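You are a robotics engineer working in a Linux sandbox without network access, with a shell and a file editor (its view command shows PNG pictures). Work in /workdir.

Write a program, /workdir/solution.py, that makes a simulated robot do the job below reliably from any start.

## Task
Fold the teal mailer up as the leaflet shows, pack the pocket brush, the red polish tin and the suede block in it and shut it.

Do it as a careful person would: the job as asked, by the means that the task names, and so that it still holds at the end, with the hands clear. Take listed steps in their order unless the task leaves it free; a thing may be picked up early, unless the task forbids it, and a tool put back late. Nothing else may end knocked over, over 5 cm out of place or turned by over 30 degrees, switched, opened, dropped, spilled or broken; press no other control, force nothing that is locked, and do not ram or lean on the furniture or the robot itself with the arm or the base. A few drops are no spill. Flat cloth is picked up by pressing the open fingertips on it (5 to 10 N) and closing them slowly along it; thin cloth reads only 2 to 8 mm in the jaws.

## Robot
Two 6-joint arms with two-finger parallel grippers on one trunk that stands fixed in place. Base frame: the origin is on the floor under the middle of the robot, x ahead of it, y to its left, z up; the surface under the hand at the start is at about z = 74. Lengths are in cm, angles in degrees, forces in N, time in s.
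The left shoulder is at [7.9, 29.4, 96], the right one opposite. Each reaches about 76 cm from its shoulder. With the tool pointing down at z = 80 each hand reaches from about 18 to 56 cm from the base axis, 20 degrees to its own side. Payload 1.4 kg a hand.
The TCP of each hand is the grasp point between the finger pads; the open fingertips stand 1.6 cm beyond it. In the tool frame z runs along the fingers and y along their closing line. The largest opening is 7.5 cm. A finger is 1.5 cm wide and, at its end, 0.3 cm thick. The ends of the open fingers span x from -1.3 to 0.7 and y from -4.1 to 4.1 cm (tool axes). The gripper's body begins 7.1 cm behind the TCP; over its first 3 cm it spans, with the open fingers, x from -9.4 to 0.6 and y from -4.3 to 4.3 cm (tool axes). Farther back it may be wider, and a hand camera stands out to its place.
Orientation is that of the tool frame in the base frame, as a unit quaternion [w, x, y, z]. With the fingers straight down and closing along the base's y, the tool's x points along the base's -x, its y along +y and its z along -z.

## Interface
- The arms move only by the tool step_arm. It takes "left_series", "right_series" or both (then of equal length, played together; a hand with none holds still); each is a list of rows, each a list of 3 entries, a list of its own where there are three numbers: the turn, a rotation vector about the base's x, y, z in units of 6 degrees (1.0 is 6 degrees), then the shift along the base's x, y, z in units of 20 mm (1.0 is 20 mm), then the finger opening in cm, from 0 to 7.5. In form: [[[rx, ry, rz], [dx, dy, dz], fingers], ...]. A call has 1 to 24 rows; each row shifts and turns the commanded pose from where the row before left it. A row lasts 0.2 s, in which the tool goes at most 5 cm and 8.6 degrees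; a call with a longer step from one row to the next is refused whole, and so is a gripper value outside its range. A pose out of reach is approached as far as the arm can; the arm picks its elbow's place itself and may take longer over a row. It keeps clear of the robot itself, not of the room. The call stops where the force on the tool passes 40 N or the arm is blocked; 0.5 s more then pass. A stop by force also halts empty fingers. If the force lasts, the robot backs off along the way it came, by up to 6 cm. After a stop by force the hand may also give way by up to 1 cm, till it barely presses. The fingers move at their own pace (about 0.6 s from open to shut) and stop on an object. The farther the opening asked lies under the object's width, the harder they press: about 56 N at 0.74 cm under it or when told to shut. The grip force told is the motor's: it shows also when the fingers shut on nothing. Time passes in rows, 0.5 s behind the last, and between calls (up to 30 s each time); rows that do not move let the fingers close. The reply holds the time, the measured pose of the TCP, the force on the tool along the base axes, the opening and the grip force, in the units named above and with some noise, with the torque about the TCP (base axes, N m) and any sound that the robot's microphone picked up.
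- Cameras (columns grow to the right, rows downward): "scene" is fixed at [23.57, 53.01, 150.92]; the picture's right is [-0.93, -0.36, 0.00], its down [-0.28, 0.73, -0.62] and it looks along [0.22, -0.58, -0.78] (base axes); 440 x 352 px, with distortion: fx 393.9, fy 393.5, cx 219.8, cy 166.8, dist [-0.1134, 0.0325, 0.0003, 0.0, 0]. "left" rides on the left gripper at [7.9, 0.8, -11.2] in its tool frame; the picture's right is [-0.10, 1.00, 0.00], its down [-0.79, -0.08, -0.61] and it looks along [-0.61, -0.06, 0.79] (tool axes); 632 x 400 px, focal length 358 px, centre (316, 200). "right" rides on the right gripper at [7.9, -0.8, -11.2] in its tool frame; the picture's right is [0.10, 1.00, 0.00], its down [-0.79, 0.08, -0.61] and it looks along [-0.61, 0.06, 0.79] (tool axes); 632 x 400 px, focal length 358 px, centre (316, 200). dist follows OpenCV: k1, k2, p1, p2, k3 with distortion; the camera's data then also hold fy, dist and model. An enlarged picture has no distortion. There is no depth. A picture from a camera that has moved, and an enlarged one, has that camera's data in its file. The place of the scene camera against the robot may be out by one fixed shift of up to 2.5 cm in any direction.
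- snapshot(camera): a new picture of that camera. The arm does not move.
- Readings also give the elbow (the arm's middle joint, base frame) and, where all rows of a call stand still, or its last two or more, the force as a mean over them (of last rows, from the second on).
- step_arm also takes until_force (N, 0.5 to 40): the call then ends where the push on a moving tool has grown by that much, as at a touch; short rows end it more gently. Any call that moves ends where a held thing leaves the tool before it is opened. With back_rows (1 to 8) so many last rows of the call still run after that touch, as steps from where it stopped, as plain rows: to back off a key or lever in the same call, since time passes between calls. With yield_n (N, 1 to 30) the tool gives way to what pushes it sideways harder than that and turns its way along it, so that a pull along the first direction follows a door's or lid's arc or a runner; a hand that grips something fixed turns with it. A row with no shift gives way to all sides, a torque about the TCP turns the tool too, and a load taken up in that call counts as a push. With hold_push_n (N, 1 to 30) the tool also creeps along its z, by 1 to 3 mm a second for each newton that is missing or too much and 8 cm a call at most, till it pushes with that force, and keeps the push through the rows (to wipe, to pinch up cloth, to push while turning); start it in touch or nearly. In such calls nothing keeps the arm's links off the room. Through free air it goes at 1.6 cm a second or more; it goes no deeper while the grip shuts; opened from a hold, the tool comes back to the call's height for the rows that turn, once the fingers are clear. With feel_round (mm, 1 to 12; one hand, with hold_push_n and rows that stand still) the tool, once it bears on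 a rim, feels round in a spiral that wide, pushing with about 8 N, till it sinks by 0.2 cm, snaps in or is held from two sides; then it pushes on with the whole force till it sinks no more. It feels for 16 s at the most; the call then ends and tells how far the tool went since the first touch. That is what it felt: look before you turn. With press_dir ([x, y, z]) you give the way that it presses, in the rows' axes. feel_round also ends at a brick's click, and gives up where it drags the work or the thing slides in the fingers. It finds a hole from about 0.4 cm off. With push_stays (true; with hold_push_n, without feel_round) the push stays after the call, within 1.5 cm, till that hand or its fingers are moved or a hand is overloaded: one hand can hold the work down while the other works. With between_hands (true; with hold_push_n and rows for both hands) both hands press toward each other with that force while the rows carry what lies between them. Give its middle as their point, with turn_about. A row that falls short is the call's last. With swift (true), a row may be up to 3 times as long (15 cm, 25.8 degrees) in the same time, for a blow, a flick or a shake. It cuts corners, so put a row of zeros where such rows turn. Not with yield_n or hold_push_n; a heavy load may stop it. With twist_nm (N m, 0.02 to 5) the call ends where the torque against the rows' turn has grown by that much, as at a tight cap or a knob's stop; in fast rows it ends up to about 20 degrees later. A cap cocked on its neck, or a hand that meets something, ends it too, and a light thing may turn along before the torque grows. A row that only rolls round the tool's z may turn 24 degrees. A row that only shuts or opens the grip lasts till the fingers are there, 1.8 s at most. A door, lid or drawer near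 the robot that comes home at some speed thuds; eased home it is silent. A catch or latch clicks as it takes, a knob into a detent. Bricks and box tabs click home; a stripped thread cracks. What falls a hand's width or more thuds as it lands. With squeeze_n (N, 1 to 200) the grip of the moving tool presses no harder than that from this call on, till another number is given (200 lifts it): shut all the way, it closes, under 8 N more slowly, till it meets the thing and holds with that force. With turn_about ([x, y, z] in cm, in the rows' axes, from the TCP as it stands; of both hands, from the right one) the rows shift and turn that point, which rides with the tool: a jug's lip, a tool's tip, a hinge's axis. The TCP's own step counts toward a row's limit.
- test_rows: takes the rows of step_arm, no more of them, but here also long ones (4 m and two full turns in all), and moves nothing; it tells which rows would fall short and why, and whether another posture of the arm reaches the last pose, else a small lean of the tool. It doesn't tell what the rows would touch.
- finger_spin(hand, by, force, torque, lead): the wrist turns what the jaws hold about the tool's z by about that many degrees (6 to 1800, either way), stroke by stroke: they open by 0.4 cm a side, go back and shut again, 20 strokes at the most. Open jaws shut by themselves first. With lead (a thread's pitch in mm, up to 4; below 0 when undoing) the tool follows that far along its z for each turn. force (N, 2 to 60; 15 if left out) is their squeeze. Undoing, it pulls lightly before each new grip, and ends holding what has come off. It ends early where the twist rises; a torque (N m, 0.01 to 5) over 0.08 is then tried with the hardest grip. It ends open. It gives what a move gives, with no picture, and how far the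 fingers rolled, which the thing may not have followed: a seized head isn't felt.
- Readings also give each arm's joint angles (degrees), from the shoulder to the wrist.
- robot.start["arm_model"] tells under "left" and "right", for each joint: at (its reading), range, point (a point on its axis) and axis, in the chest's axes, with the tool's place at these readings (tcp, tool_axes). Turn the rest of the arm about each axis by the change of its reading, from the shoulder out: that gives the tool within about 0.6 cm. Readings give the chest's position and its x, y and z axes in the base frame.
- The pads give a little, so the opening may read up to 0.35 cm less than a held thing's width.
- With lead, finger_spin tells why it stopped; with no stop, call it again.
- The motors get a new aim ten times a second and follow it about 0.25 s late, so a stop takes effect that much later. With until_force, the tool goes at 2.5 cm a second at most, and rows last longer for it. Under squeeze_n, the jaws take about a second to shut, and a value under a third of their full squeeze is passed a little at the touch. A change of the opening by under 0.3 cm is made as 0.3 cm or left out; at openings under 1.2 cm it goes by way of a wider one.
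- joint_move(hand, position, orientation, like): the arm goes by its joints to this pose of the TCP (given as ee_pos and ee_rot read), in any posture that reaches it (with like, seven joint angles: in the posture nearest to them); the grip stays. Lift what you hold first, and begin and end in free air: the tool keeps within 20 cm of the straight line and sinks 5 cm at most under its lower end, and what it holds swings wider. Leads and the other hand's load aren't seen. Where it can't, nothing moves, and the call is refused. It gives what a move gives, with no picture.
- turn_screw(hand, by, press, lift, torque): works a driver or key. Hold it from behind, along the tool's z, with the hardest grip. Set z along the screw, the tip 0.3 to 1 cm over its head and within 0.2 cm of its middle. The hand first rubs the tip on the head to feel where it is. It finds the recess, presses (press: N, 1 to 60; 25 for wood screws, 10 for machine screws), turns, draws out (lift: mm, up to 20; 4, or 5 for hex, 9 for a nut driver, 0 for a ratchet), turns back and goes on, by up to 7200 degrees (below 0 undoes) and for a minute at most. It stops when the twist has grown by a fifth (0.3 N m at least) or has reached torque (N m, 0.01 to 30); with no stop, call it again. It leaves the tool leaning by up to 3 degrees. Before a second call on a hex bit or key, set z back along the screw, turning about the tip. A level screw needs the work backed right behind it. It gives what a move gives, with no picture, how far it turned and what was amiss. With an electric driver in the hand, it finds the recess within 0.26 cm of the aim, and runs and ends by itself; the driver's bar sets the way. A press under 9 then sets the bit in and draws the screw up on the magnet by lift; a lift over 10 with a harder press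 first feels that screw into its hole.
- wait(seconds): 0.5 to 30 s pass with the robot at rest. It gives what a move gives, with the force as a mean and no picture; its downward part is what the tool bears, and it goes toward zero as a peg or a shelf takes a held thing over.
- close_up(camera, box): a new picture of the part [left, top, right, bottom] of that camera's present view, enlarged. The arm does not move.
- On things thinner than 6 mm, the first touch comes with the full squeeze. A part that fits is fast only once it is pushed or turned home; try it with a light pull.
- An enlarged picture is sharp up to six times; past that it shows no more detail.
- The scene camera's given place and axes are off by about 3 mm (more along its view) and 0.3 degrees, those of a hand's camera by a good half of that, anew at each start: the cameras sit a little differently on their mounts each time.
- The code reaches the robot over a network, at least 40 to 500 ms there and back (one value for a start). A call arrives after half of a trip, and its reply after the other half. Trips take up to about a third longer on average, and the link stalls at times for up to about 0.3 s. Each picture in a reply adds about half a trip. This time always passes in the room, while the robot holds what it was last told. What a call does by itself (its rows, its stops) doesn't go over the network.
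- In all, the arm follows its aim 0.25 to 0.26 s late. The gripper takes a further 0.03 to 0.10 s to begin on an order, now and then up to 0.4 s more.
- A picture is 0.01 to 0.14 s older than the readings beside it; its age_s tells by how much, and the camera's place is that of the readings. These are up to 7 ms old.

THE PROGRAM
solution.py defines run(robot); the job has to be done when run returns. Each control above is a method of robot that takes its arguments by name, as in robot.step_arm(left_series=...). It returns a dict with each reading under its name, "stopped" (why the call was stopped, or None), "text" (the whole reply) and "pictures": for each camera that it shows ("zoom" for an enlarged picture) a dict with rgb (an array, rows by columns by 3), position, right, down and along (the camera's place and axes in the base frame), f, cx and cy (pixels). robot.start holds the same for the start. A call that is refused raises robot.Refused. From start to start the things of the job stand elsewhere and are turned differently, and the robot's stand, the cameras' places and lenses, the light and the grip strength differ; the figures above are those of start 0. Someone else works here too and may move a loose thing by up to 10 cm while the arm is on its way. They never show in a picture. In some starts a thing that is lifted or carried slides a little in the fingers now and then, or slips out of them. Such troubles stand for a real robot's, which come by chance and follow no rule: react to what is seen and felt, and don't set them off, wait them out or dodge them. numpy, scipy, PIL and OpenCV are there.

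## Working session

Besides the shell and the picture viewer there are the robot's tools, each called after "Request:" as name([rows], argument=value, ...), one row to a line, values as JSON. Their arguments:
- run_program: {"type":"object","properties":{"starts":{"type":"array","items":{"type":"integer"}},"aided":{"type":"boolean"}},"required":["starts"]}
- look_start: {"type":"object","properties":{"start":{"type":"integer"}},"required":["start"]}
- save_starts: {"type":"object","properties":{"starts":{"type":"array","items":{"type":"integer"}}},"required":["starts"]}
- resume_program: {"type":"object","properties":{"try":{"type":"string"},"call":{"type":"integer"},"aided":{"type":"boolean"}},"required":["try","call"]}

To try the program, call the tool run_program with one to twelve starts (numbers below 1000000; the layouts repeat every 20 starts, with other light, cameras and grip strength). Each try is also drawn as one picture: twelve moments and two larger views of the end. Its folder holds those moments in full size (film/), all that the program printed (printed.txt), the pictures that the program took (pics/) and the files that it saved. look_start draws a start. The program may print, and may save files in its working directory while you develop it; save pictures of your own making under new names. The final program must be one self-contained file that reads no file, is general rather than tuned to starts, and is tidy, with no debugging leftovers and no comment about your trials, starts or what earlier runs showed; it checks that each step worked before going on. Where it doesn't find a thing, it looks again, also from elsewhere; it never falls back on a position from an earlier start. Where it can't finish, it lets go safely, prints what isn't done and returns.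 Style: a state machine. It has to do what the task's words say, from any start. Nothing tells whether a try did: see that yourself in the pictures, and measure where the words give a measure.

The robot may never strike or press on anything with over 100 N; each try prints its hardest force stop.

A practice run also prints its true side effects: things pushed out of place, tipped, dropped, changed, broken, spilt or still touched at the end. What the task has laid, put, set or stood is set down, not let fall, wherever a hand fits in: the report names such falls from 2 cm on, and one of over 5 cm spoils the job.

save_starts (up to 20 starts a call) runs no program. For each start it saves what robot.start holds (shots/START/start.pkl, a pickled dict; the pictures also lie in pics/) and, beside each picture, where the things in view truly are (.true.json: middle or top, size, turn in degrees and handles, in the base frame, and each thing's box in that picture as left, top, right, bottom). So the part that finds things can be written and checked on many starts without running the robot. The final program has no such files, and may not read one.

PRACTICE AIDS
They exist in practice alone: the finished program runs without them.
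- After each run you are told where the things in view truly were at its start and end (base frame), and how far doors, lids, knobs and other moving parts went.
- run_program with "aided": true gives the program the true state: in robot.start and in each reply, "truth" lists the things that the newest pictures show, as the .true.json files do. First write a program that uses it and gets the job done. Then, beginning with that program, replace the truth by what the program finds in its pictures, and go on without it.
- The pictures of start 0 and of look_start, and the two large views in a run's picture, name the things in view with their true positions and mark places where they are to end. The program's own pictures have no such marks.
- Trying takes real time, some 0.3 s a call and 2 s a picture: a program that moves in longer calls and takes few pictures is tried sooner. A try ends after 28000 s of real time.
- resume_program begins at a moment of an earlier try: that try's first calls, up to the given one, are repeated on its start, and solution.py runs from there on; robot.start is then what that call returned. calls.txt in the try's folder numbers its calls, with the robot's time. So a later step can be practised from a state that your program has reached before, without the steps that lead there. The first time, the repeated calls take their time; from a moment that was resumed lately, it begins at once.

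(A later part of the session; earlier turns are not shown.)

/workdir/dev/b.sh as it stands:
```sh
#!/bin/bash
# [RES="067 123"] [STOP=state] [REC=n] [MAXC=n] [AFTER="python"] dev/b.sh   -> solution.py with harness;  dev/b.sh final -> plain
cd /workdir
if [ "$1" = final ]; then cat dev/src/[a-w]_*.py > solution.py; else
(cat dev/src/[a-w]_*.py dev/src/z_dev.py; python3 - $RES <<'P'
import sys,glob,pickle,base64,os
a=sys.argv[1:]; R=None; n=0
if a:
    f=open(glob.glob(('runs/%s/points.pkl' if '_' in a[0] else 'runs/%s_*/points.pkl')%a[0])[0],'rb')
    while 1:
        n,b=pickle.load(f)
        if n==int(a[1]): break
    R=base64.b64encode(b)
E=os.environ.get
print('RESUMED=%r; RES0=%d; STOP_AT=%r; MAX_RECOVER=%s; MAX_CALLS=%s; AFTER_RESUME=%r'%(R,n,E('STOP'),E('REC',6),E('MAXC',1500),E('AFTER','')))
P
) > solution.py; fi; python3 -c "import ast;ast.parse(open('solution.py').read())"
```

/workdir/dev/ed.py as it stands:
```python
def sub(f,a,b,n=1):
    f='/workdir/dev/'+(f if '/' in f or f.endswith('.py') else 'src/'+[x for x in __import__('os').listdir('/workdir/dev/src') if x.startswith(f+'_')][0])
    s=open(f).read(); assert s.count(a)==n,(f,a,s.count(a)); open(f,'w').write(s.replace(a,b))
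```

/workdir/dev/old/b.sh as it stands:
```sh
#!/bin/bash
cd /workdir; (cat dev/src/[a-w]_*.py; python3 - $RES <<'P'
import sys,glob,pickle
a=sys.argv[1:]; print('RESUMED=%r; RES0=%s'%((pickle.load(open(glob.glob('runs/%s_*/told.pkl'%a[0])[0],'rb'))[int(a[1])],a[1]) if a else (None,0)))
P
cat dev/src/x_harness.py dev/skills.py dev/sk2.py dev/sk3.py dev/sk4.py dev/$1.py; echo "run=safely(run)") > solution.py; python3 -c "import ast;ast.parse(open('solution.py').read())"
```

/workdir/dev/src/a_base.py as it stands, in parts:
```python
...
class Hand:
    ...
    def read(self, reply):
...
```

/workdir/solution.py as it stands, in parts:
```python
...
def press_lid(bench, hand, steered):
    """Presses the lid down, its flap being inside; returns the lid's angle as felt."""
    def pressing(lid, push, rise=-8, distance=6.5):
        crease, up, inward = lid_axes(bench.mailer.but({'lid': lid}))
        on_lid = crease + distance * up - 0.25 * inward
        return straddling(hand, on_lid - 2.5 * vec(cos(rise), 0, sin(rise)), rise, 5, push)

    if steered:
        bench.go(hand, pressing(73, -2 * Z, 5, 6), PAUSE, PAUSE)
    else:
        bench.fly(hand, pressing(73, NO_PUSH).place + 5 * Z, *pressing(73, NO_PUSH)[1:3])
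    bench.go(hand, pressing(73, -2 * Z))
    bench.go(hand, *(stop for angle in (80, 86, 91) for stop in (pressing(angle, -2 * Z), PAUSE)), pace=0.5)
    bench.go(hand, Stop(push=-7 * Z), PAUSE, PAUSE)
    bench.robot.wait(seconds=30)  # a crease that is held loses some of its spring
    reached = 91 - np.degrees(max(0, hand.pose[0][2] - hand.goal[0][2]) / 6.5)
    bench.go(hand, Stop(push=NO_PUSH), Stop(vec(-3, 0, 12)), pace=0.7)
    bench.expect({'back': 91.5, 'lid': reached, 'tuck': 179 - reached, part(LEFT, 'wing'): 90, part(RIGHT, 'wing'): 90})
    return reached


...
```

```bash
cd /workdir; sed 's/brush.*//' runs/102_*/trace.txt | cut -c1-140 | head -30; cat dev/sum.sh
```

```text
701   press_lid:10/fly |l e[-0.2 0.2 -0.8] F[-1 1 6] g5.0 | 
702   press_lid:11 |l e[-0.4 0.3 -1.1] F[-1 1 0] g5.0 | 
703   press_lid:12 |l e[-0.1 0.2 0.2] F[0 -1 -6] g5.0 | 
704   press_lid:13 |l e[-0.1 0.3 0.1] F[0 -1 -10] g5.0 | 
706   press_lid:16 |l e[0 0.1 -0.7] F[0 2 7] g5.0 | 
707   shut:20/check |l e[-0.1 0.1 -0.5] F[-1 1 6] g7.5 | 
709   shut:20/check |l e[0 0.1 -0.8] F[-1 1 7] g7.5 | M[42.2 -0.9 0.1 4 0 ] F=89 B=91 L=90 T=89 LO=90 LT=92 LI=87 LW=92 RO=90 RT=96 RI=83 RW
710  saw shut:20/check [42.4 -1.2 364.2] d[0.2 -0.3 0.2] L=88(90) T=85(89) RT=90(96) RI=90(83) m111/0.87 0.4s
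712   <module>:1/check |l e[0.1 0 -0.6] F[-1 1 6] g7.5 | 
713  saw <module>:1/check [42.4 -1.3 363.9] d[0.2 -0.4 -0.1] RT=90(96) RI=90(83) m46/0.95 0.0s
713 DONE t=1536 {'X': 42, 'Y': -1, 'H': 4, 'F': 89, 'B': 91, 'L': 90, 'T': 89, 'LO': 90, 'LT': 92, 'LW': 92, 'RO': 90, 'RT': 96, 'RI': 83, '
#!/bin/bash
for d in /workdir/runs/$1*; do echo "== $(basename $d) leant:$(grep -c leant $d/log.txt)"; grep -E "SETBACK|GIVEUP|CRASH|DONE|MISS" $d/log.txt | sed "s/; the commanded pose is now the measured one//;s/'//g" | cut -c1-170 | head -${2:-7}; done
```

```bash
cd /workdir; cat > /tmp/e.py <<'E'
exec(open('/workdir/dev/ed.py').read())
sub('j','seconds=12 if steered else 30','seconds=30')
E
python3 /tmp/e.py; REC=8 dev/b.sh; cp -r dev/src dev/src_bak103
```

```text
(no output)
```

Request:
run_program(starts=[60,61,62,63,64,65,69,72,73,74,76,78], aided=true)

```text
start 60: the program ran to its end; ended at 1090 s after 535 calls; force stops 0; side effects: none; picture: runs/103_start60/film.png
truly, at the start (base frame, cm): teal mailer middle [34.1, 3.6, 74.1], turned -84.0 degrees; pocket brush middle [56.4, 25.4, 75.0], turned -64.0 degrees; teal mailer inside top [34.5, 3.7, 74.2], turned -84.0 degrees; red polish tin middle [49.7, -10.9, 74.9], turned -119.0 degrees; suede block middle [40.3, -20.6, 74.9], turned -17.0 degrees; teal mailer left outer wall middle [33.0, 14.3, 74.1], turned to -0.0 degrees (shut 90.0, open 0.0); teal mailer left wall top middle [32.7, 17.1, 74.1], turned to -0.0 degrees (shut 90.0, open 0.0); teal mailer left front ear middle [25.8, 12.7, 74.1], turned to -0.0 degrees (shut 90.0, open 0.0); teal mailer right inner wall middle [35.8, -12.6, 74.1], turned to -0.0 degrees (shut 90.0, open 0.0); teal mailer left inner wall middle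 [32.4, 19.8, 74.1], turned to -0.0 degrees (shut 90.0, open 0.0); teal mailer right wall top middle [35.5, -9.8, 74.1], turned to -0.0 degrees (shut 90.0, open 0.0); teal mailer left back ear middle [40.3, 14.3, 74.1], turned to 0.0 degrees (shut 90.0, open 0.0); teal mailer front wall middle [26.7, 2.9, 74.1], turned to 0.0 degrees (shut 90.0, open 0.0); teal mailer right outer wall middle [35.2, -7.0, 74.1], turned to -0.0 degrees (shut 90.0, open 0.0); teal mailer back wall middle [41.5, 4.4, 74.1], turned to -0.0 degrees (shut 90.0, open 0.0); teal mailer right front ear middle [27.9, -7.0, 74.1], turned to -0.0 degrees (shut 90.0, open 0.0)
truly, at the end (base frame, cm): teal mailer right wall top middle [44.0, -8.1, 79.3], turned to 95.4 degrees (shut 90.0, open 0.0); teal mailer left wall top middle [44.7, 7.6, 79.3], turned to 90.2 degrees (shut 90.0, open 0.0); teal mailer right outer wall middle [44.0, -8.3, 76.7], turned to 89.5 degrees (shut 90.0, open 0.0); teal mailer left outer wall middle [44.7, 7.9, 76.7], turned to 89.5 degrees (shut 90.0, open 0.0); teal mailer right inner wall middle [44.0, -7.8, 76.7], turned to 83.8 degrees (shut 90.0, open 0.0); teal mailer right lid wing middle [44.0, -7.3, 77.2], turned to 93.7 degrees (shut 90.0, open 0.0); teal mailer left lid wing middle [44.6, 7.0, 77.2], turned to 89.3 degrees (shut 90.0, open 0.0); teal mailer front wall middle [39.5, 0.0, 76.7], turned to 89.4 degrees (shut 90.0, open 0.0); teal mailer lid middle [44.3, -0.2, 79.1], turned to 91.5 degrees (shut 90.0, open 0.0); teal mailer tuck flap middle [39.7, 0.0, 76.6], turned to 88.0 degrees (shut 90.0, open 0.0); teal mailer back wall middle [49.1, -0.4, 76.7], turned to 91.0 degrees (shut 90.0, open 0.0)
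truly, parts that move: teal mailer left outer wall turns from 90 (shut) to 0 (open) degrees: -0 at the start, -0 to 90.5 on the way, 89.5 at the end; teal mailer left wall top turns from 90 (shut) to 0 (open) degrees: -0 at the start, -0 to 103.3 on the way, 90.2 at the end; teal mailer left front ear turns from 90 (shut) to 0 (open) degrees: -0 at the start, -0 to 167.2 on the way, 89.4 at the end; teal mailer right inner wall turns from 90 (shut) to 0 (open) degrees: -0 at the start, -0 to 107.7 on the way, 83.8 at the end; teal mailer left inner wall turns from 90 (shut) to 0 (open) degrees: -0 at the start, -0 to 108.2 on the way, 89 at the end; teal mailer right wall top turns from 90 (shut) to 0 (open) degrees: -0 at the start, -0.1 to 103.6 on the way, 95.4 at the end; teal mailer left back ear turns from 90 (shut) to 0 (open) degrees: 0 at the start, -67.1 to 170.5 on the way, 89.4 at the end; teal mailer front wall turns from 90 (shut) to 0 (open) degrees: 0 at the start, 0 to 90.6 on the way, 89.4 at the end

start 61: the program ran to its end; ended at 1114 s after 572 calls; force stops 0; side effects: none; picture: runs/103_start61/film.png
truly, at the start (base frame, cm): teal mailer middle [43.2, -2.6, 74.1], turned -100.0 degrees; pocket brush middle [62.7, 31.4, 75.0], turned 105.0 degrees; teal mailer inside top [43.6, -2.7, 74.2], turned -100.0 degrees; red polish tin middle [57.3, -35.2, 74.9], turned -175.0 degrees; suede block middle [68.3, -20.0, 74.9], turned -95.0 degrees; teal mailer left front ear middle [37.8, 8.4, 74.1], turned to -0.0 degrees (shut 90.0, open 0.0); teal mailer front wall middle [35.9, -1.3, 74.1], turned to 0.0 degrees (shut 90.0, open 0.0); teal mailer left outer wall middle [45.1, 7.9, 74.1], turned to -0.0 degrees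 (shut 90.0, open 0.0); teal mailer left wall top middle [45.6, 10.7, 74.1], turned to -0.0 degrees (shut 90.0, open 0.0); teal mailer left inner wall middle [46.1, 13.4, 74.1], turned to -0.0 degrees (shut 90.0, open 0.0); teal mailer right front ear middle [34.2, -11.1, 74.1], turned to -0.0 degrees (shut 90.0, open 0.0); teal mailer right wall top middle [40.8, -16.0, 74.1], turned to -0.0 degrees (shut 90.0, open 0.0); teal mailer right outer wall middle [41.3, -13.2, 74.1], turned to -0.0 degrees (shut 90.0, open 0.0); teal mailer right inner wall middle [40.3, -18.7, 74.1], turned to -0.0 degrees (shut 90.0, open 0.0); teal mailer left back ear middle [52.1, 5.8, 74.1], turned to 0.0 degrees (shut 90.0, open 0.0); teal mailer back wall middle [50.5, -4.0, 74.1], turned to -0.0 degrees (shut 90.0, open 0.0)
truly, at the end (base frame, cm): teal mailer right wall top middle [41.9, -8.5, 79.3], turned to 94.9 degrees (shut 90.0, open 0.0); teal mailer left wall top middle [43.2, 7.2, 79.3], turned to 92.8 degrees (shut 90.0, open 0.0); teal mailer right outer wall middle [41.9, -8.7, 76.7], turned to 89.5 degrees (shut 90.0, open 0.0); teal mailer right inner wall middle [41.9, -8.2, 76.7], turned to 84.3 degrees (shut 90.0, open 0.0); teal mailer right lid wing middle [42.0, -7.8, 77.2], turned to 92.5 degrees (shut 90.0, open 0.0); teal mailer left outer wall middle [43.2, 7.5, 76.7], turned to 89.5 degrees (shut 90.0, open 0.0); teal mailer left inner wall middle [43.2, 7.0, 76.7], turned to 86.4 degrees (shut 90.0, open 0.0); teal mailer left lid wing middle [43.1, 6.5, 77.2], turned to 92.2 degrees (shut 90.0, open 0.0); teal mailer lid middle [42.6, -0.6, 79.1], turned to 91.5 degrees (shut 90.0, open 0.0); teal mailer front wall middle [37.7, -0.2, 76.7], turned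 to 89.5 degrees (shut 90.0, open 0.0); teal mailer tuck flap middle [37.9, -0.2, 76.6], turned to 88.0 degrees (shut 90.0, open 0.0); teal mailer back wall middle [47.3, -1.0, 76.7], turned to 91.0 degrees (shut 90.0, open 0.0)
truly, parts that move: teal mailer left front ear turns from 90 (shut) to 0 (open) degrees: -0 at the start, -0 to 167.5 on the way, 89.4 at the end; teal mailer front wall turns from 90 (shut) to 0 (open) degrees: 0 at the start, 0 to 91.5 on the way, 89.5 at the end; teal mailer left outer wall turns from 90 (shut) to 0 (open) degrees: -0 at the start, -0 to 90.5 on the way, 89.5 at the end; teal mailer left wall top turns from 90 (shut) to 0 (open) degrees: -0 at the start, -0 to 103.5 on the way, 92.8 at the end; teal mailer left inner wall turns from 90 (shut) to 0 (open) degrees: -0 at the start, -0 to 107.5 on the way, 86.4 at the end; teal mailer right front ear turns from 90 (shut) to 0 (open) degrees: -0 at the start, -0 to 164 on the way, 89.4 at the end; teal mailer right wall top turns from 90 (shut) to 0 (open) degrees: -0 at the start, -0 to 103.3 on the way, 94.9 at the end; teal mailer right outer wall turns from 90 (shut) to 0 (open) degrees: -0 at the start, -0 to 90.5 on the way, 89.5 at the end

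start 62: the program ran to its end; ended at 1085 s after 563 calls; force stops 0; side effects: none; picture: runs/103_start62/film.png
truly, at the start (base frame, cm): teal mailer middle [27.7, 1.3, 74.1], turned -120.0 degrees; pocket brush middle [59.6, 28.2, 75.0], turned -168.0 degrees; teal mailer inside top [28.0, 1.1, 74.2], turned -120.0 degrees; red polish tin middle [56.0, -24.0, 74.9], turned 126.0 degrees; suede block middle [38.0, -26.0, 74.9], turned -173.0 degrees; teal mailer right lid wing middle [36.0, -14.1, 74.1], turned to 0.0 degrees (shut 90.0, open 0.0); teal mailer right back ear middle [29.0, -11.0, 74.1], turned to 0.0 degrees (shut 90.0, open 0.0); teal mailer left outer wall middle [33.0, 10.5, 74.1], turned to -0.0 degrees (shut 90.0, open 0.0); teal mailer left front ear middle [26.3, 13.5, 74.1], turned to -0.0 degrees (shut 90.0, open 0.0); teal mailer left wall top middle [34.4, 13.0, 74.1], turned to -0.0 degrees (shut 90.0, open 0.0); teal mailer left inner wall middle [35.8, 15.4, 74.1], turned to -0.0 degrees (shut 90.0, open 0.0); teal mailer lid middle [40.5, -6.1, 74.1], turned to -0.0 degrees (shut 90.0, open 0.0); teal mailer left back ear middle [38.9, 6.2, 74.1], turned to 0.0 degrees (shut 90.0, open 0.0); teal mailer tuck flap middle [46.6, -9.6, 74.1], turned to -0.0 degrees (shut 90.0, open 0.0); teal mailer right inner wall middle [19.5, -12.8, 74.1], turned to -0.0 degrees (shut 90.0, open 0.0); teal mailer right outer wall middle [22.3, -8.0, 74.1], turned to -0.0 degrees (shut 90.0, open 0.0)
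truly, at the end (base frame, cm): teal mailer right wall top middle [43.4, -8.2, 79.3], turned to 90.0 degrees (shut 90.0, open 0.0); teal mailer left wall top middle [42.9, 7.5, 79.3], turned to 94.8 degrees (shut 90.0, open 0.0); teal mailer right outer wall middle [43.4, -8.5, 76.7], turned to 89.5 degrees (shut 90.0, open 0.0); teal mailer right inner wall middle [43.4, -8.0, 76.8], turned to 89.2 degrees (shut 90.0, open 0.0); teal mailer left outer wall middle [42.9, 7.7, 76.7], turned to 89.5 degrees (shut 90.0, open 0.0); teal mailer right lid wing middle [43.3, -7.5, 77.2], turned to 94.6 degrees (shut 90.0, open 0.0); teal mailer left lid wing middle [42.9, 6.8, 77.2], turned to 91.3 degrees (shut 90.0, open 0.0); teal mailer front wall middle [38.3, -0.5, 76.7], turned to 89.0 degrees (shut 90.0, open 0.0); teal mailer tuck flap middle [38.5, -0.5, 76.6], turned to 88.5 degrees (shut 90.0, open 0.0); teal mailer lid middle [43.2, -0.4, 79.1], turned to 91.1 degrees (shut 90.0, open 0.0); teal mailer back wall middle [47.9, -0.2, 76.7], turned to 91.4 degrees (shut 90.0, open 0.0)
truly, parts that move: teal mailer right lid wing turns from 90 (shut) to 0 (open) degrees: 0 at the start, 0 to 172 on the way, 94.6 at the end; teal mailer right back ear turns from 90 (shut) to 0 (open) degrees: 0 at the start, -55 to 172 on the way, 89.4 at the end; teal mailer left outer wall turns from 90 (shut) to 0 (open) degrees: -0 at the start, -0 to 90.5 on the way, 89.5 at the end; teal mailer left front ear turns from 90 (shut) to 0 (open) degrees: -0 at the start, -0.4 to 163.1 on the way, 89.4 at the end; teal mailer left wall top turns from 90 (shut) to 0 (open) degrees: -0 at the start, -0.1 to 103.6 on the way, 94.8 at the end; teal mailer left inner wall turns from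 90 (shut) to 0 (open) degrees: -0 at the start, -0 to 107.6 on the way, 84.4 at the end; teal mailer lid turns from 90 (shut) to 0 (open) degrees: -0 at the start, -1.8 to 91.1 on the way, 91.1 at the end; teal mailer left back ear turns from 90 (shut) to 0 (open) degrees: 0 at the start, -54.9 to 172 on the way, 89.4 at the end

start 63: the program ran to its end; ended at 1117 s after 550 calls; force stops 0; side effects: none; picture: runs/103_start63/film.png
truly, at the start (base frame, cm): teal mailer middle [28.2, -7.1, 74.1], turned -118.0 degrees; pocket brush middle [50.3, 16.8, 75.0], turned -76.0 degrees; teal mailer inside top [28.6, -7.3, 74.2], turned -118.0 degrees; red polish tin middle [56.4, -25.9, 74.9], turned -64.0 degrees; suede block middle [43.7, -28.9, 74.9], turned 125.0 degrees; teal mailer left front ear middle [26.5, 5.1, 74.1], turned to -0.0 degrees (shut 90.0, open 0.0); teal mailer left outer wall middle [33.2, 2.3, 74.1], turned to -0.0 degrees (shut 90.0, open 0.0); teal mailer left wall top middle [34.6, 4.8, 74.1], turned to -0.0 degrees (shut 90.0, open 0.0); teal mailer left inner wall middle [35.9, 7.3, 74.1], turned to -0.0 degrees (shut 90.0, open 0.0); teal mailer front wall middle [21.7, -3.7, 74.1], turned to 0.0 degrees (shut 90.0, open 0.0); teal mailer right back ear middle [30.0, -19.3, 74.1], turned to 0.0 degrees (shut 90.0, open 0.0); teal mailer right lid wing middle [37.1, -22.2, 74.1], turned to 0.0 degrees (shut 90.0, open 0.0); teal mailer left back ear middle [39.3, -1.8, 74.1], turned to 0.0 degrees (shut 90.0, open 0.0); teal mailer right outer wall middle [23.2, -16.6, 74.1], turned to -0.0 degrees (shut 90.0, open 0.0); teal mailer right wall top middle [21.9, -19.1, 74.1], turned to -0.0 degrees (shut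 90.0, open 0.0); teal mailer right inner wall middle [20.6, -21.5, 74.1], turned to -0.0 degrees (shut 90.0, open 0.0)
truly, at the end (base frame, cm): teal mailer right wall top middle [44.1, -8.3, 79.3], turned to 94.3 degrees (shut 90.0, open 0.0); teal mailer left wall top middle [44.1, 7.4, 79.3], turned to 94.0 degrees (shut 90.0, open 0.0); teal mailer right outer wall middle [44.1, -8.6, 76.7], turned to 89.5 degrees (shut 90.0, open 0.0); teal mailer right inner wall middle [44.1, -8.1, 76.7], turned to 84.9 degrees (shut 90.0, open 0.0); teal mailer right lid wing middle [44.1, -7.6, 77.2], turned to 93.2 degrees (shut 90.0, open 0.0); teal mailer left outer wall middle [44.1, 7.6, 76.7], turned to 89.5 degrees (shut 90.0, open 0.0); teal mailer left lid wing middle [44.0, 6.8, 77.2], turned to 89.1 degrees (shut 90.0, open 0.0); teal mailer left inner wall middle [44.1, 7.1, 76.7], turned to 85.2 degrees (shut 90.0, open 0.0); teal mailer front wall middle [39.2, -0.5, 76.7], turned to 89.5 degrees (shut 90.0, open 0.0); teal mailer tuck flap middle [39.4, -0.5, 76.6], turned to 88.0 degrees (shut 90.0, open 0.0); teal mailer lid middle [44.1, -0.5, 79.1], turned to 91.5 degrees (shut 90.0, open 0.0); teal mailer back wall middle [48.9, -0.5, 76.7], turned to 91.0 degrees (shut 90.0, open 0.0)
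truly, parts that move: teal mailer left front ear turns from 90 (shut) to 0 (open) degrees: -0 at the start, -0 to 163.1 on the way, 89.4 at the end; teal mailer left outer wall turns from 90 (shut) to 0 (open) degrees: -0 at the start, -0 to 90.5 on the way, 89.5 at the end; teal mailer left wall top turns from 90 (shut) to 0 (open) degrees: -0 at the start, -0.1 to 103.6 on the way, 94 at the end; teal mailer left inner wall turns from 90 (shut) to 0 (open) degrees: -0 at the start, -0 to 108 on the way, 85.2 at the end; teal mailer front wall turns from 90 (shut) to 0 (open) degrees: 0 at the start, 0 to 90.2 on the way, 89.5 at the end; teal mailer right back ear turns from 90 (shut) to 0 (open) degrees: 0 at the start, -61.2 to 172 on the way, 89.4 at the end; teal mailer right lid wing turns from 90 (shut) to 0 (open) degrees: 0 at the start, 0 to 172 on the way, 93.2 at the end; teal mailer left back ear turns from 90 (shut) to 0 (open) degrees: 0 at the start, -61.2 to 169.7 on the way, 89.4 at the end

start 64: the program ran to its end; ended at 1166 s after 551 calls; force stops 0; side effects: none; picture: runs/103_start64/film.png
truly, at the start (base frame, cm): teal mailer middle [47.2, 13.2, 74.1], turned -113.0 degrees; pocket brush middle [64.8, 30.8, 75.0], turned -81.0 degrees; teal mailer inside top [47.6, 13.0, 74.2], turned -113.0 degrees; red polish tin middle [62.8, -3.9, 74.9], turned -29.0 degrees; suede block middle [70.9, -20.6, 74.9], turned 25.0 degrees; teal mailer front wall middle [40.4, 16.1, 74.1], turned to 0.0 degrees (shut 90.0, open 0.0); teal mailer left front ear middle [44.4, 25.1, 74.1], turned to -0.0 degrees (shut 90.0, open 0.0); teal mailer right inner wall middle [40.9, -1.8, 74.1], turned to -0.0 degrees (shut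 90.0, open 0.0); teal mailer right front ear middle [36.6, 6.9, 74.1], turned to -0.0 degrees (shut 90.0, open 0.0); teal mailer right wall top middle [41.9, 0.7, 74.1], turned to -0.0 degrees (shut 90.0, open 0.0); teal mailer left outer wall middle [51.4, 23.0, 74.1], turned to -0.0 degrees (shut 90.0, open 0.0); teal mailer right outer wall middle [43.0, 3.3, 74.1], turned to -0.0 degrees (shut 90.0, open 0.0); teal mailer left wall top middle [52.5, 25.6, 74.1], turned to -0.0 degrees (shut 90.0, open 0.0); teal mailer left inner wall middle [53.6, 28.2, 74.1], turned to -0.0 degrees (shut 90.0, open 0.0); teal mailer right back ear middle [50.0, 1.2, 74.1], turned to 0.0 degrees (shut 90.0, open 0.0); teal mailer back wall middle [54.1, 10.2, 74.1], turned to -0.0 degrees (shut 90.0, open 0.0)
truly, at the end (base frame, cm): teal mailer right wall top middle [45.3, -7.6, 79.3], turned to 94.4 degrees (shut 90.0, open 0.0); teal mailer left wall top middle [45.3, 8.2, 79.3], turned to 95.0 degrees (shut 90.0, open 0.0); teal mailer right outer wall middle [45.3, -7.8, 76.7], turned to 89.5 degrees (shut 90.0, open 0.0); teal mailer left outer wall middle [45.3, 8.4, 76.7], turned to 89.5 degrees (shut 90.0, open 0.0); teal mailer right inner wall middle [45.3, -7.3, 76.7], turned to 84.8 degrees (shut 90.0, open 0.0); teal mailer right lid wing middle [45.2, -6.7, 77.2], turned to 96.3 degrees (shut 90.0, open 0.0); teal mailer left lid wing middle [45.3, 7.6, 77.2], turned to 89.5 degrees (shut 90.0, open 0.0); teal mailer front wall middle [40.4, 0.3, 76.7], turned to 89.5 degrees (shut 90.0, open 0.0); teal mailer tuck flap middle [40.6, 0.3, 76.6], turned to 88.0 degrees (shut 90.0, open 0.0); teal mailer lid middle [45.3, 0.3, 79.1], turned to 91.5 degrees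 (shut 90.0, open 0.0); teal mailer back wall middle [50.1, 0.3, 76.7], turned to 91.0 degrees (shut 90.0, open 0.0)
truly, parts that move: teal mailer front wall turns from 90 (shut) to 0 (open) degrees: 0 at the start, 0 to 90.7 on the way, 89.5 at the end; teal mailer left front ear turns from 90 (shut) to 0 (open) degrees: -0 at the start, -0 to 164.2 on the way, 89.4 at the end; teal mailer right inner wall turns from 90 (shut) to 0 (open) degrees: -0 at the start, -0 to 106.7 on the way, 84.8 at the end; teal mailer right front ear turns from 90 (shut) to 0 (open) degrees: -0 at the start, -0 to 162.2 on the way, 89.4 at the end; teal mailer right wall top turns from 90 (shut) to 0 (open) degrees: -0 at the start, -0 to 103.3 on the way, 94.4 at the end; teal mailer left outer wall turns from 90 (shut) to 0 (open) degrees: -0 at the start, -0 to 90.5 on the way, 89.5 at the end; teal mailer right outer wall turns from 90 (shut) to 0 (open) degrees: -0 at the start, -0 to 90.5 on the way, 89.5 at the end; teal mailer left wall top turns from 90 (shut) to 0 (open) degrees: -0 at the start, -0 to 103.4 on the way, 95 at the end

start 65: the program ran to its end; ended at 1066 s after 560 calls; force stops 0; side effects: none; picture: runs/103_start65/film.png
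truly, at the start (base frame, cm): teal mailer middle [45.9, 37.7, 74.1], turned -50.0 degrees; pocket brush middle [52.7, -6.2, 75.0], turned 30.0 degrees; teal mailer inside top [46.2, 37.9, 74.2], turned -50.0 degrees; red polish tin middle [40.6, -10.0, 74.9], turned 143.0 degrees; suede block middle [39.2, -21.5, 74.9], turned 146.0 degrees; teal mailer front wall middle [40.3, 32.9, 74.1], turned to 0.0 degrees (shut 90.0, open 0.0); teal mailer right front ear middle [46.7, 25.4, 74.1], turned to -0.0 degrees (shut 90.0, open 0.0); teal mailer left front ear middle [34.0, 40.6, 74.1], turned to -0.0 degrees (shut 90.0, open 0.0); teal mailer right outer wall middle [52.8, 29.5, 74.1], turned to -0.0 degrees (shut 90.0, open 0.0); teal mailer left outer wall middle [39.1, 45.9, 74.1], turned to -0.0 degrees (shut 90.0, open 0.0); teal mailer right wall top middle [54.6, 27.3, 74.1], turned to -0.0 degrees (shut 90.0, open 0.0); teal mailer left wall top middle [37.3, 48.1, 74.1], turned to -0.0 degrees (shut 90.0, open 0.0); teal mailer back wall middle [51.7, 42.5, 74.1], turned to -0.0 degrees (shut 90.0, open 0.0); teal mailer right inner wall middle [56.4, 25.2, 74.1], turned to -0.0 degrees (shut 90.0, open 0.0); teal mailer left inner wall middle [35.5, 50.2, 74.1], turned to -0.0 degrees (shut 90.0, open 0.0); teal mailer right back ear middle [57.9, 34.7, 74.1], turned to 0.0 degrees (shut 90.0, open 0.0)
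truly, at the end (base frame, cm): teal mailer right wall top middle [44.7, -8.0, 79.3], turned to 94.1 degrees (shut 90.0, open 0.0); teal mailer left wall top middle [45.1, 7.8, 79.3], turned to 91.5 degrees (shut 90.0, open 0.0); teal mailer right outer wall middle [44.7, -8.2, 76.7], turned to 89.5 degrees (shut 90.0, open 0.0); teal mailer left outer wall middle [45.1, 8.0, 76.7], turned to 89.5 degrees (shut 90.0, open 0.0); teal mailer right inner wall middle [44.7, -7.7, 76.7], turned to 85.1 degrees (shut 90.0, open 0.0); teal mailer right lid wing middle [44.7, -7.2, 77.2], turned to 94.3 degrees (shut 90.0, open 0.0); teal mailer left lid wing middle [45.1, 7.2, 77.2], turned to 89.0 degrees (shut 90.0, open 0.0); teal mailer left inner wall middle [45.1, 7.5, 76.8], turned to 87.7 degrees (shut 90.0, open 0.0); teal mailer front wall middle [40.0, 0.0, 76.7], turned to 89.5 degrees (shut 90.0, open 0.0); teal mailer tuck flap middle [40.2, 0.0, 76.6], turned to 88.0 degrees (shut 90.0, open 0.0); teal mailer lid middle [44.9, -0.1, 79.1], turned to 91.5 degrees (shut 90.0, open 0.0); teal mailer back wall middle [49.7, -0.2, 76.7], turned to 91.0 degrees (shut 90.0, open 0.0)
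truly, parts that move: teal mailer front wall turns from 90 (shut) to 0 (open) degrees: 0 at the start, 0 to 91 on the way, 89.5 at the end; teal mailer right front ear turns from 90 (shut) to 0 (open) degrees: -0 at the start, -0 to 168.2 on the way, 89.4 at the end; teal mailer left front ear turns from 90 (shut) to 0 (open) degrees: -0 at the start, -0 to 165.1 on the way, 89.4 at the end; teal mailer right outer wall turns from 90 (shut) to 0 (open) degrees: -0 at the start, -0 to 90.5 on the way, 89.5 at the end; teal mailer left outer wall turns from 90 (shut) to 0 (open) degrees: -0 at the start, -0 to 90.5 on the way, 89.5 at the end; teal mailer right wall top turns from 90 (shut) to 0 (open) degrees: -0 at the start, -0.1 to 103.4 on the way, 94.1 at the end; teal mailer left wall top turns from 90 (shut) to 0 (open) degrees: -0 at the start, -0 to 103 on the way, 91.5 at the end; teal mailer back wall turns from 90 (shut) to 0 (open) degrees: -0 at the start, -0.1 to 165 on the way, 91 at the end

start 69: the program ran to its end; ended at 1029 s after 539 calls; force stops 0; side effects: none; picture: runs/103_start69/film.png
truly, at the start (base frame, cm): teal mailer middle [41.1, -4.5, 74.1], turned -112.0 degrees; pocket brush middle [53.4, 19.4, 75.0], turned -10.0 degrees; teal mailer inside top [41.5, -4.6, 74.2], turned -112.0 degrees; red polish tin middle [65.1, -39.6, 74.9], turned 12.0 degrees; suede block middle [43.8, -28.6, 74.9], turned 52.0 degrees; teal mailer right inner wall middle [34.9, -19.5, 74.1], turned to -0.0 degrees (shut 90.0, open 0.0); teal mailer right wall top middle [36.0, -17.0, 74.1], turned to -0.0 degrees (shut 90.0, open 0.0); teal mailer right outer wall middle [37.0, -14.4, 74.1], turned to -0.0 degrees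 (shut 90.0, open 0.0); teal mailer right front ear middle [30.6, -10.9, 74.1], turned to -0.0 degrees (shut 90.0, open 0.0); teal mailer right back ear middle [44.1, -16.4, 74.1], turned to 0.0 degrees (shut 90.0, open 0.0); teal mailer right lid wing middle [51.4, -18.6, 74.1], turned to 0.0 degrees (shut 90.0, open 0.0); teal mailer front wall middle [34.3, -1.7, 74.1], turned to 0.0 degrees (shut 90.0, open 0.0); teal mailer back wall middle [48.0, -7.3, 74.1], turned to -0.0 degrees (shut 90.0, open 0.0); teal mailer lid middle [54.8, -10.1, 74.1], turned to -0.0 degrees (shut 90.0, open 0.0); teal mailer left outer wall middle [45.2, 5.4, 74.1], turned to -0.0 degrees (shut 90.0, open 0.0); teal mailer left front ear middle [38.2, 7.5, 74.1], turned to -0.0 degrees (shut 90.0, open 0.0)
truly, at the end (base frame, cm): teal mailer right wall top middle [44.1, -8.4, 79.3], turned to 94.2 degrees (shut 90.0, open 0.0); teal mailer right outer wall middle [44.1, -8.7, 76.7], turned to 89.5 degrees (shut 90.0, open 0.0); teal mailer left wall top middle [45.1, 7.3, 79.3], turned to 94.4 degrees (shut 90.0, open 0.0); teal mailer right inner wall middle [44.1, -8.2, 76.7], turned to 85.0 degrees (shut 90.0, open 0.0); teal mailer right lid wing middle [44.1, -7.7, 77.2], turned to 92.8 degrees (shut 90.0, open 0.0); teal mailer left outer wall middle [45.1, 7.5, 76.7], turned to 89.5 degrees (shut 90.0, open 0.0); teal mailer left lid wing middle [45.0, 6.7, 77.2], turned to 89.5 degrees (shut 90.0, open 0.0); teal mailer lid middle [44.6, -0.6, 79.1], turned to 91.4 degrees (shut 90.0, open 0.0); teal mailer front wall middle [39.7, -0.3, 76.7], turned to 89.4 degrees (shut 90.0, open 0.0); teal mailer tuck flap middle [39.9, -0.3, 76.6], turned to 88.1 degrees (shut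 90.0, open 0.0); teal mailer back wall middle [49.4, -0.9, 76.7], turned to 91.1 degrees (shut 90.0, open 0.0)
truly, parts that move: teal mailer right inner wall turns from 90 (shut) to 0 (open) degrees: -0 at the start, -0 to 107.2 on the way, 85 at the end; teal mailer right wall top turns from 90 (shut) to 0 (open) degrees: -0 at the start, -0.1 to 103.3 on the way, 94.2 at the end; teal mailer right outer wall turns from 90 (shut) to 0 (open) degrees: -0 at the start, -0 to 90.5 on the way, 89.5 at the end; teal mailer right front ear turns from 90 (shut) to 0 (open) degrees: -0 at the start, -0 to 163.7 on the way, 89.4 at the end; teal mailer right back ear turns from 90 (shut) to 0 (open) degrees: 0 at the start, -54.8 to 172 on the way, 89.4 at the end; teal mailer right lid wing turns from 90 (shut) to 0 (open) degrees: 0 at the start, 0 to 172 on the way, 92.8 at the end; teal mailer front wall turns from 90 (shut) to 0 (open) degrees: 0 at the start, 0 to 90.9 on the way, 89.4 at the end; teal mailer back wall turns from 90 (shut) to 0 (open) degrees: -0 at the start, -0.1 to 166.1 on the way, 91.1 at the end

start 72: the program ran to its end; ended at 1990 s after 947 calls; force stops 0; side effects: none; picture: runs/103_start72/film.png
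truly, at the start (base frame, cm): teal mailer middle [27.0, 1.5, 74.1], turned -78.0 degrees; pocket brush middle [47.6, 36.6, 75.0], turned 73.0 degrees; teal mailer inside top [27.4, 1.6, 74.2], turned -78.0 degrees; red polish tin middle [34.4, -26.0, 74.9], turned 99.0 degrees; suede block middle [57.8, -7.2, 74.9], turned 106.0 degrees; teal mailer right wall top middle [29.9, -11.7, 74.1], turned to -0.0 degrees (shut 90.0, open 0.0); teal mailer right inner wall middle [30.5, -14.4, 74.1], turned to -0.0 degrees (shut 90.0, open 0.0); teal mailer right outer wall middle [29.3, -8.9, 74.1], turned to -0.0 degrees (shut 90.0, open 0.0); teal mailer right back ear middle [36.2, -6.7, 74.1], turned to 0.0 degrees (shut 90.0, open 0.0); teal mailer right front ear middle [22.0, -9.7, 74.1], turned to -0.0 degrees (shut 90.0, open 0.0); teal mailer left back ear middle [32.1, 12.7, 74.1], turned to 0.0 degrees (shut 90.0, open 0.0); teal mailer right lid wing middle [43.5, -4.3, 74.1], turned to 0.0 degrees (shut 90.0, open 0.0); teal mailer left outer wall middle [24.8, 12.0, 74.1], turned to -0.0 degrees (shut 90.0, open 0.0); teal mailer left wall top middle [24.2, 14.7, 74.1], turned to -0.0 degrees (shut 90.0, open 0.0); teal mailer back wall middle [34.3, 3.1, 74.1], turned to -0.0 degrees (shut 90.0, open 0.0); teal mailer left inner wall middle [23.6, 17.4, 74.1], turned to -0.0 degrees (shut 90.0, open 0.0)
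truly, at the end (base frame, cm): teal mailer middle [53.0, 13.7, 74.1], turned -74.0 degrees; pocket brush middle [51.6, 17.6, 75.2], turned 121.0 degrees; suede block middle [55.1, 10.7, 75.1], turned 98.0 degrees; teal mailer left lid wing middle [50.6, 20.5, 80.4], turned to 91.5 degrees (shut 90.0, open 0.0); teal mailer left wall top middle [50.8, 21.2, 79.3], turned to 92.8 degrees (shut 90.0, open 0.0); teal mailer left outer wall middle [50.7, 21.4, 76.7], turned to 89.5 degrees (shut 90.0, open 0.0); teal mailer tuck flap middle [47.9, 12.2, 83.5], turned to 58.0 degrees (shut 90.0, open 0.0); teal mailer lid middle [53.7, 13.9, 81.9], turned to 55.5 degrees (shut 90.0, open 0.0); teal mailer front wall middle [48.3, 12.3, 76.7], turned to 90.8 degrees (shut 90.0, open 0.0); teal mailer back wall middle [57.6, 15.0, 76.7], turned to 91.2 degrees (shut 90.0, open 0.0); teal mailer right lid wing middle [54.5, 7.0, 80.4], turned to 103.3 degrees (shut 90.0, open 0.0); teal mailer right wall top middle [55.1, 6.1, 79.3], turned to 95.6 degrees (shut 90.0, open 0.0); teal mailer right outer wall middle [55.2, 5.9, 76.7], turned to 89.5 degrees (shut 90.0, open 0.0)
truly, parts that move: teal mailer right wall top turns from 90 (shut) to 0 (open) degrees: -0 at the start, -0.1 to 103.5 on the way, 95.6 at the end; teal mailer right inner wall turns from 90 (shut) to 0 (open) degrees: -0 at the start, -0 to 106.9 on the way, 83.6 at the end; teal mailer right outer wall turns from 90 (shut) to 0 (open) degrees: -0 at the start, -0 to 90.5 on the way, 89.5 at the end; teal mailer right back ear turns from 90 (shut) to 0 (open) degrees: 0 at the start, -51.7 to 172 on the way, 89.4 at the end; teal mailer right front ear turns from 90 (shut) to 0 (open) degrees: -0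 at the start, -0.5 to 165.3 on the way, 89.4 at the end; teal mailer left back ear turns from 90 (shut) to 0 (open) degrees: 0 at the start, -51.7 to 171.9 on the way, 89.4 at the end; teal mailer right lid wing turns from 90 (shut) to 0 (open) degrees: 0 at the start, -1.8 to 172 on the way, 103.3 at the end; teal mailer left outer wall turns from 90 (shut) to 0 (open) degrees: -0 at the start, -0 to 90.5 on the way, 89.5 at the end

start 73: the program ran to its end; ended at 1187 s after 582 calls; force stops 0; side effects: none; picture: runs/103_start73/film.png
truly, at the start (base frame, cm): teal mailer middle [30.7, 7.0, 74.1], turned -61.0 degrees; pocket brush middle [50.5, 29.2, 75.0], turned 169.0 degrees; teal mailer inside top [31.1, 7.2, 74.2], turned -61.0 degrees; red polish tin middle [36.4, -29.1, 74.9], turned -56.0 degrees; suede block middle [53.6, -37.4, 74.9], turned -2.0 degrees; teal mailer back wall middle [37.3, 10.6, 74.1], turned to -0.0 degrees (shut 90.0, open 0.0); teal mailer left outer wall middle [25.6, 16.4, 74.1], turned to -0.0 degrees (shut 90.0, open 0.0); teal mailer left back ear middle [32.4, 19.2, 74.1], turned to 0.0 degrees (shut 90.0, open 0.0); teal mailer front wall middle [24.2, 3.5, 74.1], turned to 0.0 degrees (shut 90.0, open 0.0); teal mailer left wall top middle [24.3, 18.9, 74.1], turned to -0.0 degrees (shut 90.0, open 0.0); teal mailer left front ear middle [19.6, 12.3, 74.1], turned to -0.0 degrees (shut 90.0, open 0.0); teal mailer right outer wall middle [35.9, -2.4, 74.1], turned to -0.0 degrees (shut 90.0, open 0.0); teal mailer lid middle [43.7, 14.1, 74.1], turned to -0.0 degrees (shut 90.0, open 0.0); teal mailer right back ear middle [41.9, 1.8, 74.1], turned to 0.0 degrees (shut 90.0, open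 0.0); teal mailer right front ear middle [29.1, -5.2, 74.1], turned to -0.0 degrees (shut 90.0, open 0.0); teal mailer left inner wall middle [23.0, 21.3, 74.1], turned to -0.0 degrees (shut 90.0, open 0.0)
truly, at the end (base frame, cm): teal mailer right wall top middle [43.2, -9.0, 79.3], turned to 94.5 degrees (shut 90.0, open 0.0); teal mailer right outer wall middle [43.2, -9.2, 76.7], turned to 89.5 degrees (shut 90.0, open 0.0); teal mailer right inner wall middle [43.2, -8.7, 76.7], turned to 84.7 degrees (shut 90.0, open 0.0); teal mailer right lid wing middle [43.2, -8.2, 77.2], turned to 95.0 degrees (shut 90.0, open 0.0); teal mailer left wall top middle [44.0, 6.8, 79.3], turned to 93.0 degrees (shut 90.0, open 0.0); teal mailer left outer wall middle [44.0, 7.0, 76.7], turned to 89.5 degrees (shut 90.0, open 0.0); teal mailer left lid wing middle [44.0, 6.2, 77.2], turned to 88.8 degrees (shut 90.0, open 0.0); teal mailer lid middle [43.6, -1.1, 79.1], turned to 91.5 degrees (shut 90.0, open 0.0); teal mailer front wall middle [38.7, -0.9, 76.7], turned to 89.4 degrees (shut 90.0, open 0.0); teal mailer tuck flap middle [38.9, -0.9, 76.6], turned to 88.0 degrees (shut 90.0, open 0.0); teal mailer back wall middle [48.4, -1.4, 76.7], turned to 91.0 degrees (shut 90.0, open 0.0)
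truly, parts that move: teal mailer back wall turns from 90 (shut) to 0 (open) degrees: -0 at the start, -0 to 168.5 on the way, 91 at the end; teal mailer left outer wall turns from 90 (shut) to 0 (open) degrees: -0 at the start, -0 to 90.5 on the way, 89.5 at the end; teal mailer left back ear turns from 90 (shut) to 0 (open) degrees: 0 at the start, -67.5 to 167.7 on the way, 89.4 at the end; teal mailer front wall turns from 90 (shut) to 0 (open) degrees: 0 at the start, 0 to 91 on the way, 89.4 at the end; teal mailer left wall top turns from 90 (shut) to 0 (open) degrees: -0 at the start, -0 to 103.3 on the way, 93 at the end; teal mailer left front ear turns from 90 (shut) to 0 (open) degrees: -0 at the start, -0 to 172 on the way, 89.4 at the end; teal mailer right outer wall turns from 90 (shut) to 0 (open) degrees: -0 at the start, -0 to 90.5 on the way, 89.5 at the end; teal mailer lid turns from 90 (shut) to 0 (open) degrees: -0 at the start, -2.8 to 91.5 on the way, 91.5 at the end

start 74: the program ran to its end; ended at 1064 s after 559 calls; force stops 1, the hardest at 40 N; side effects: none; picture: runs/103_start74/film.png
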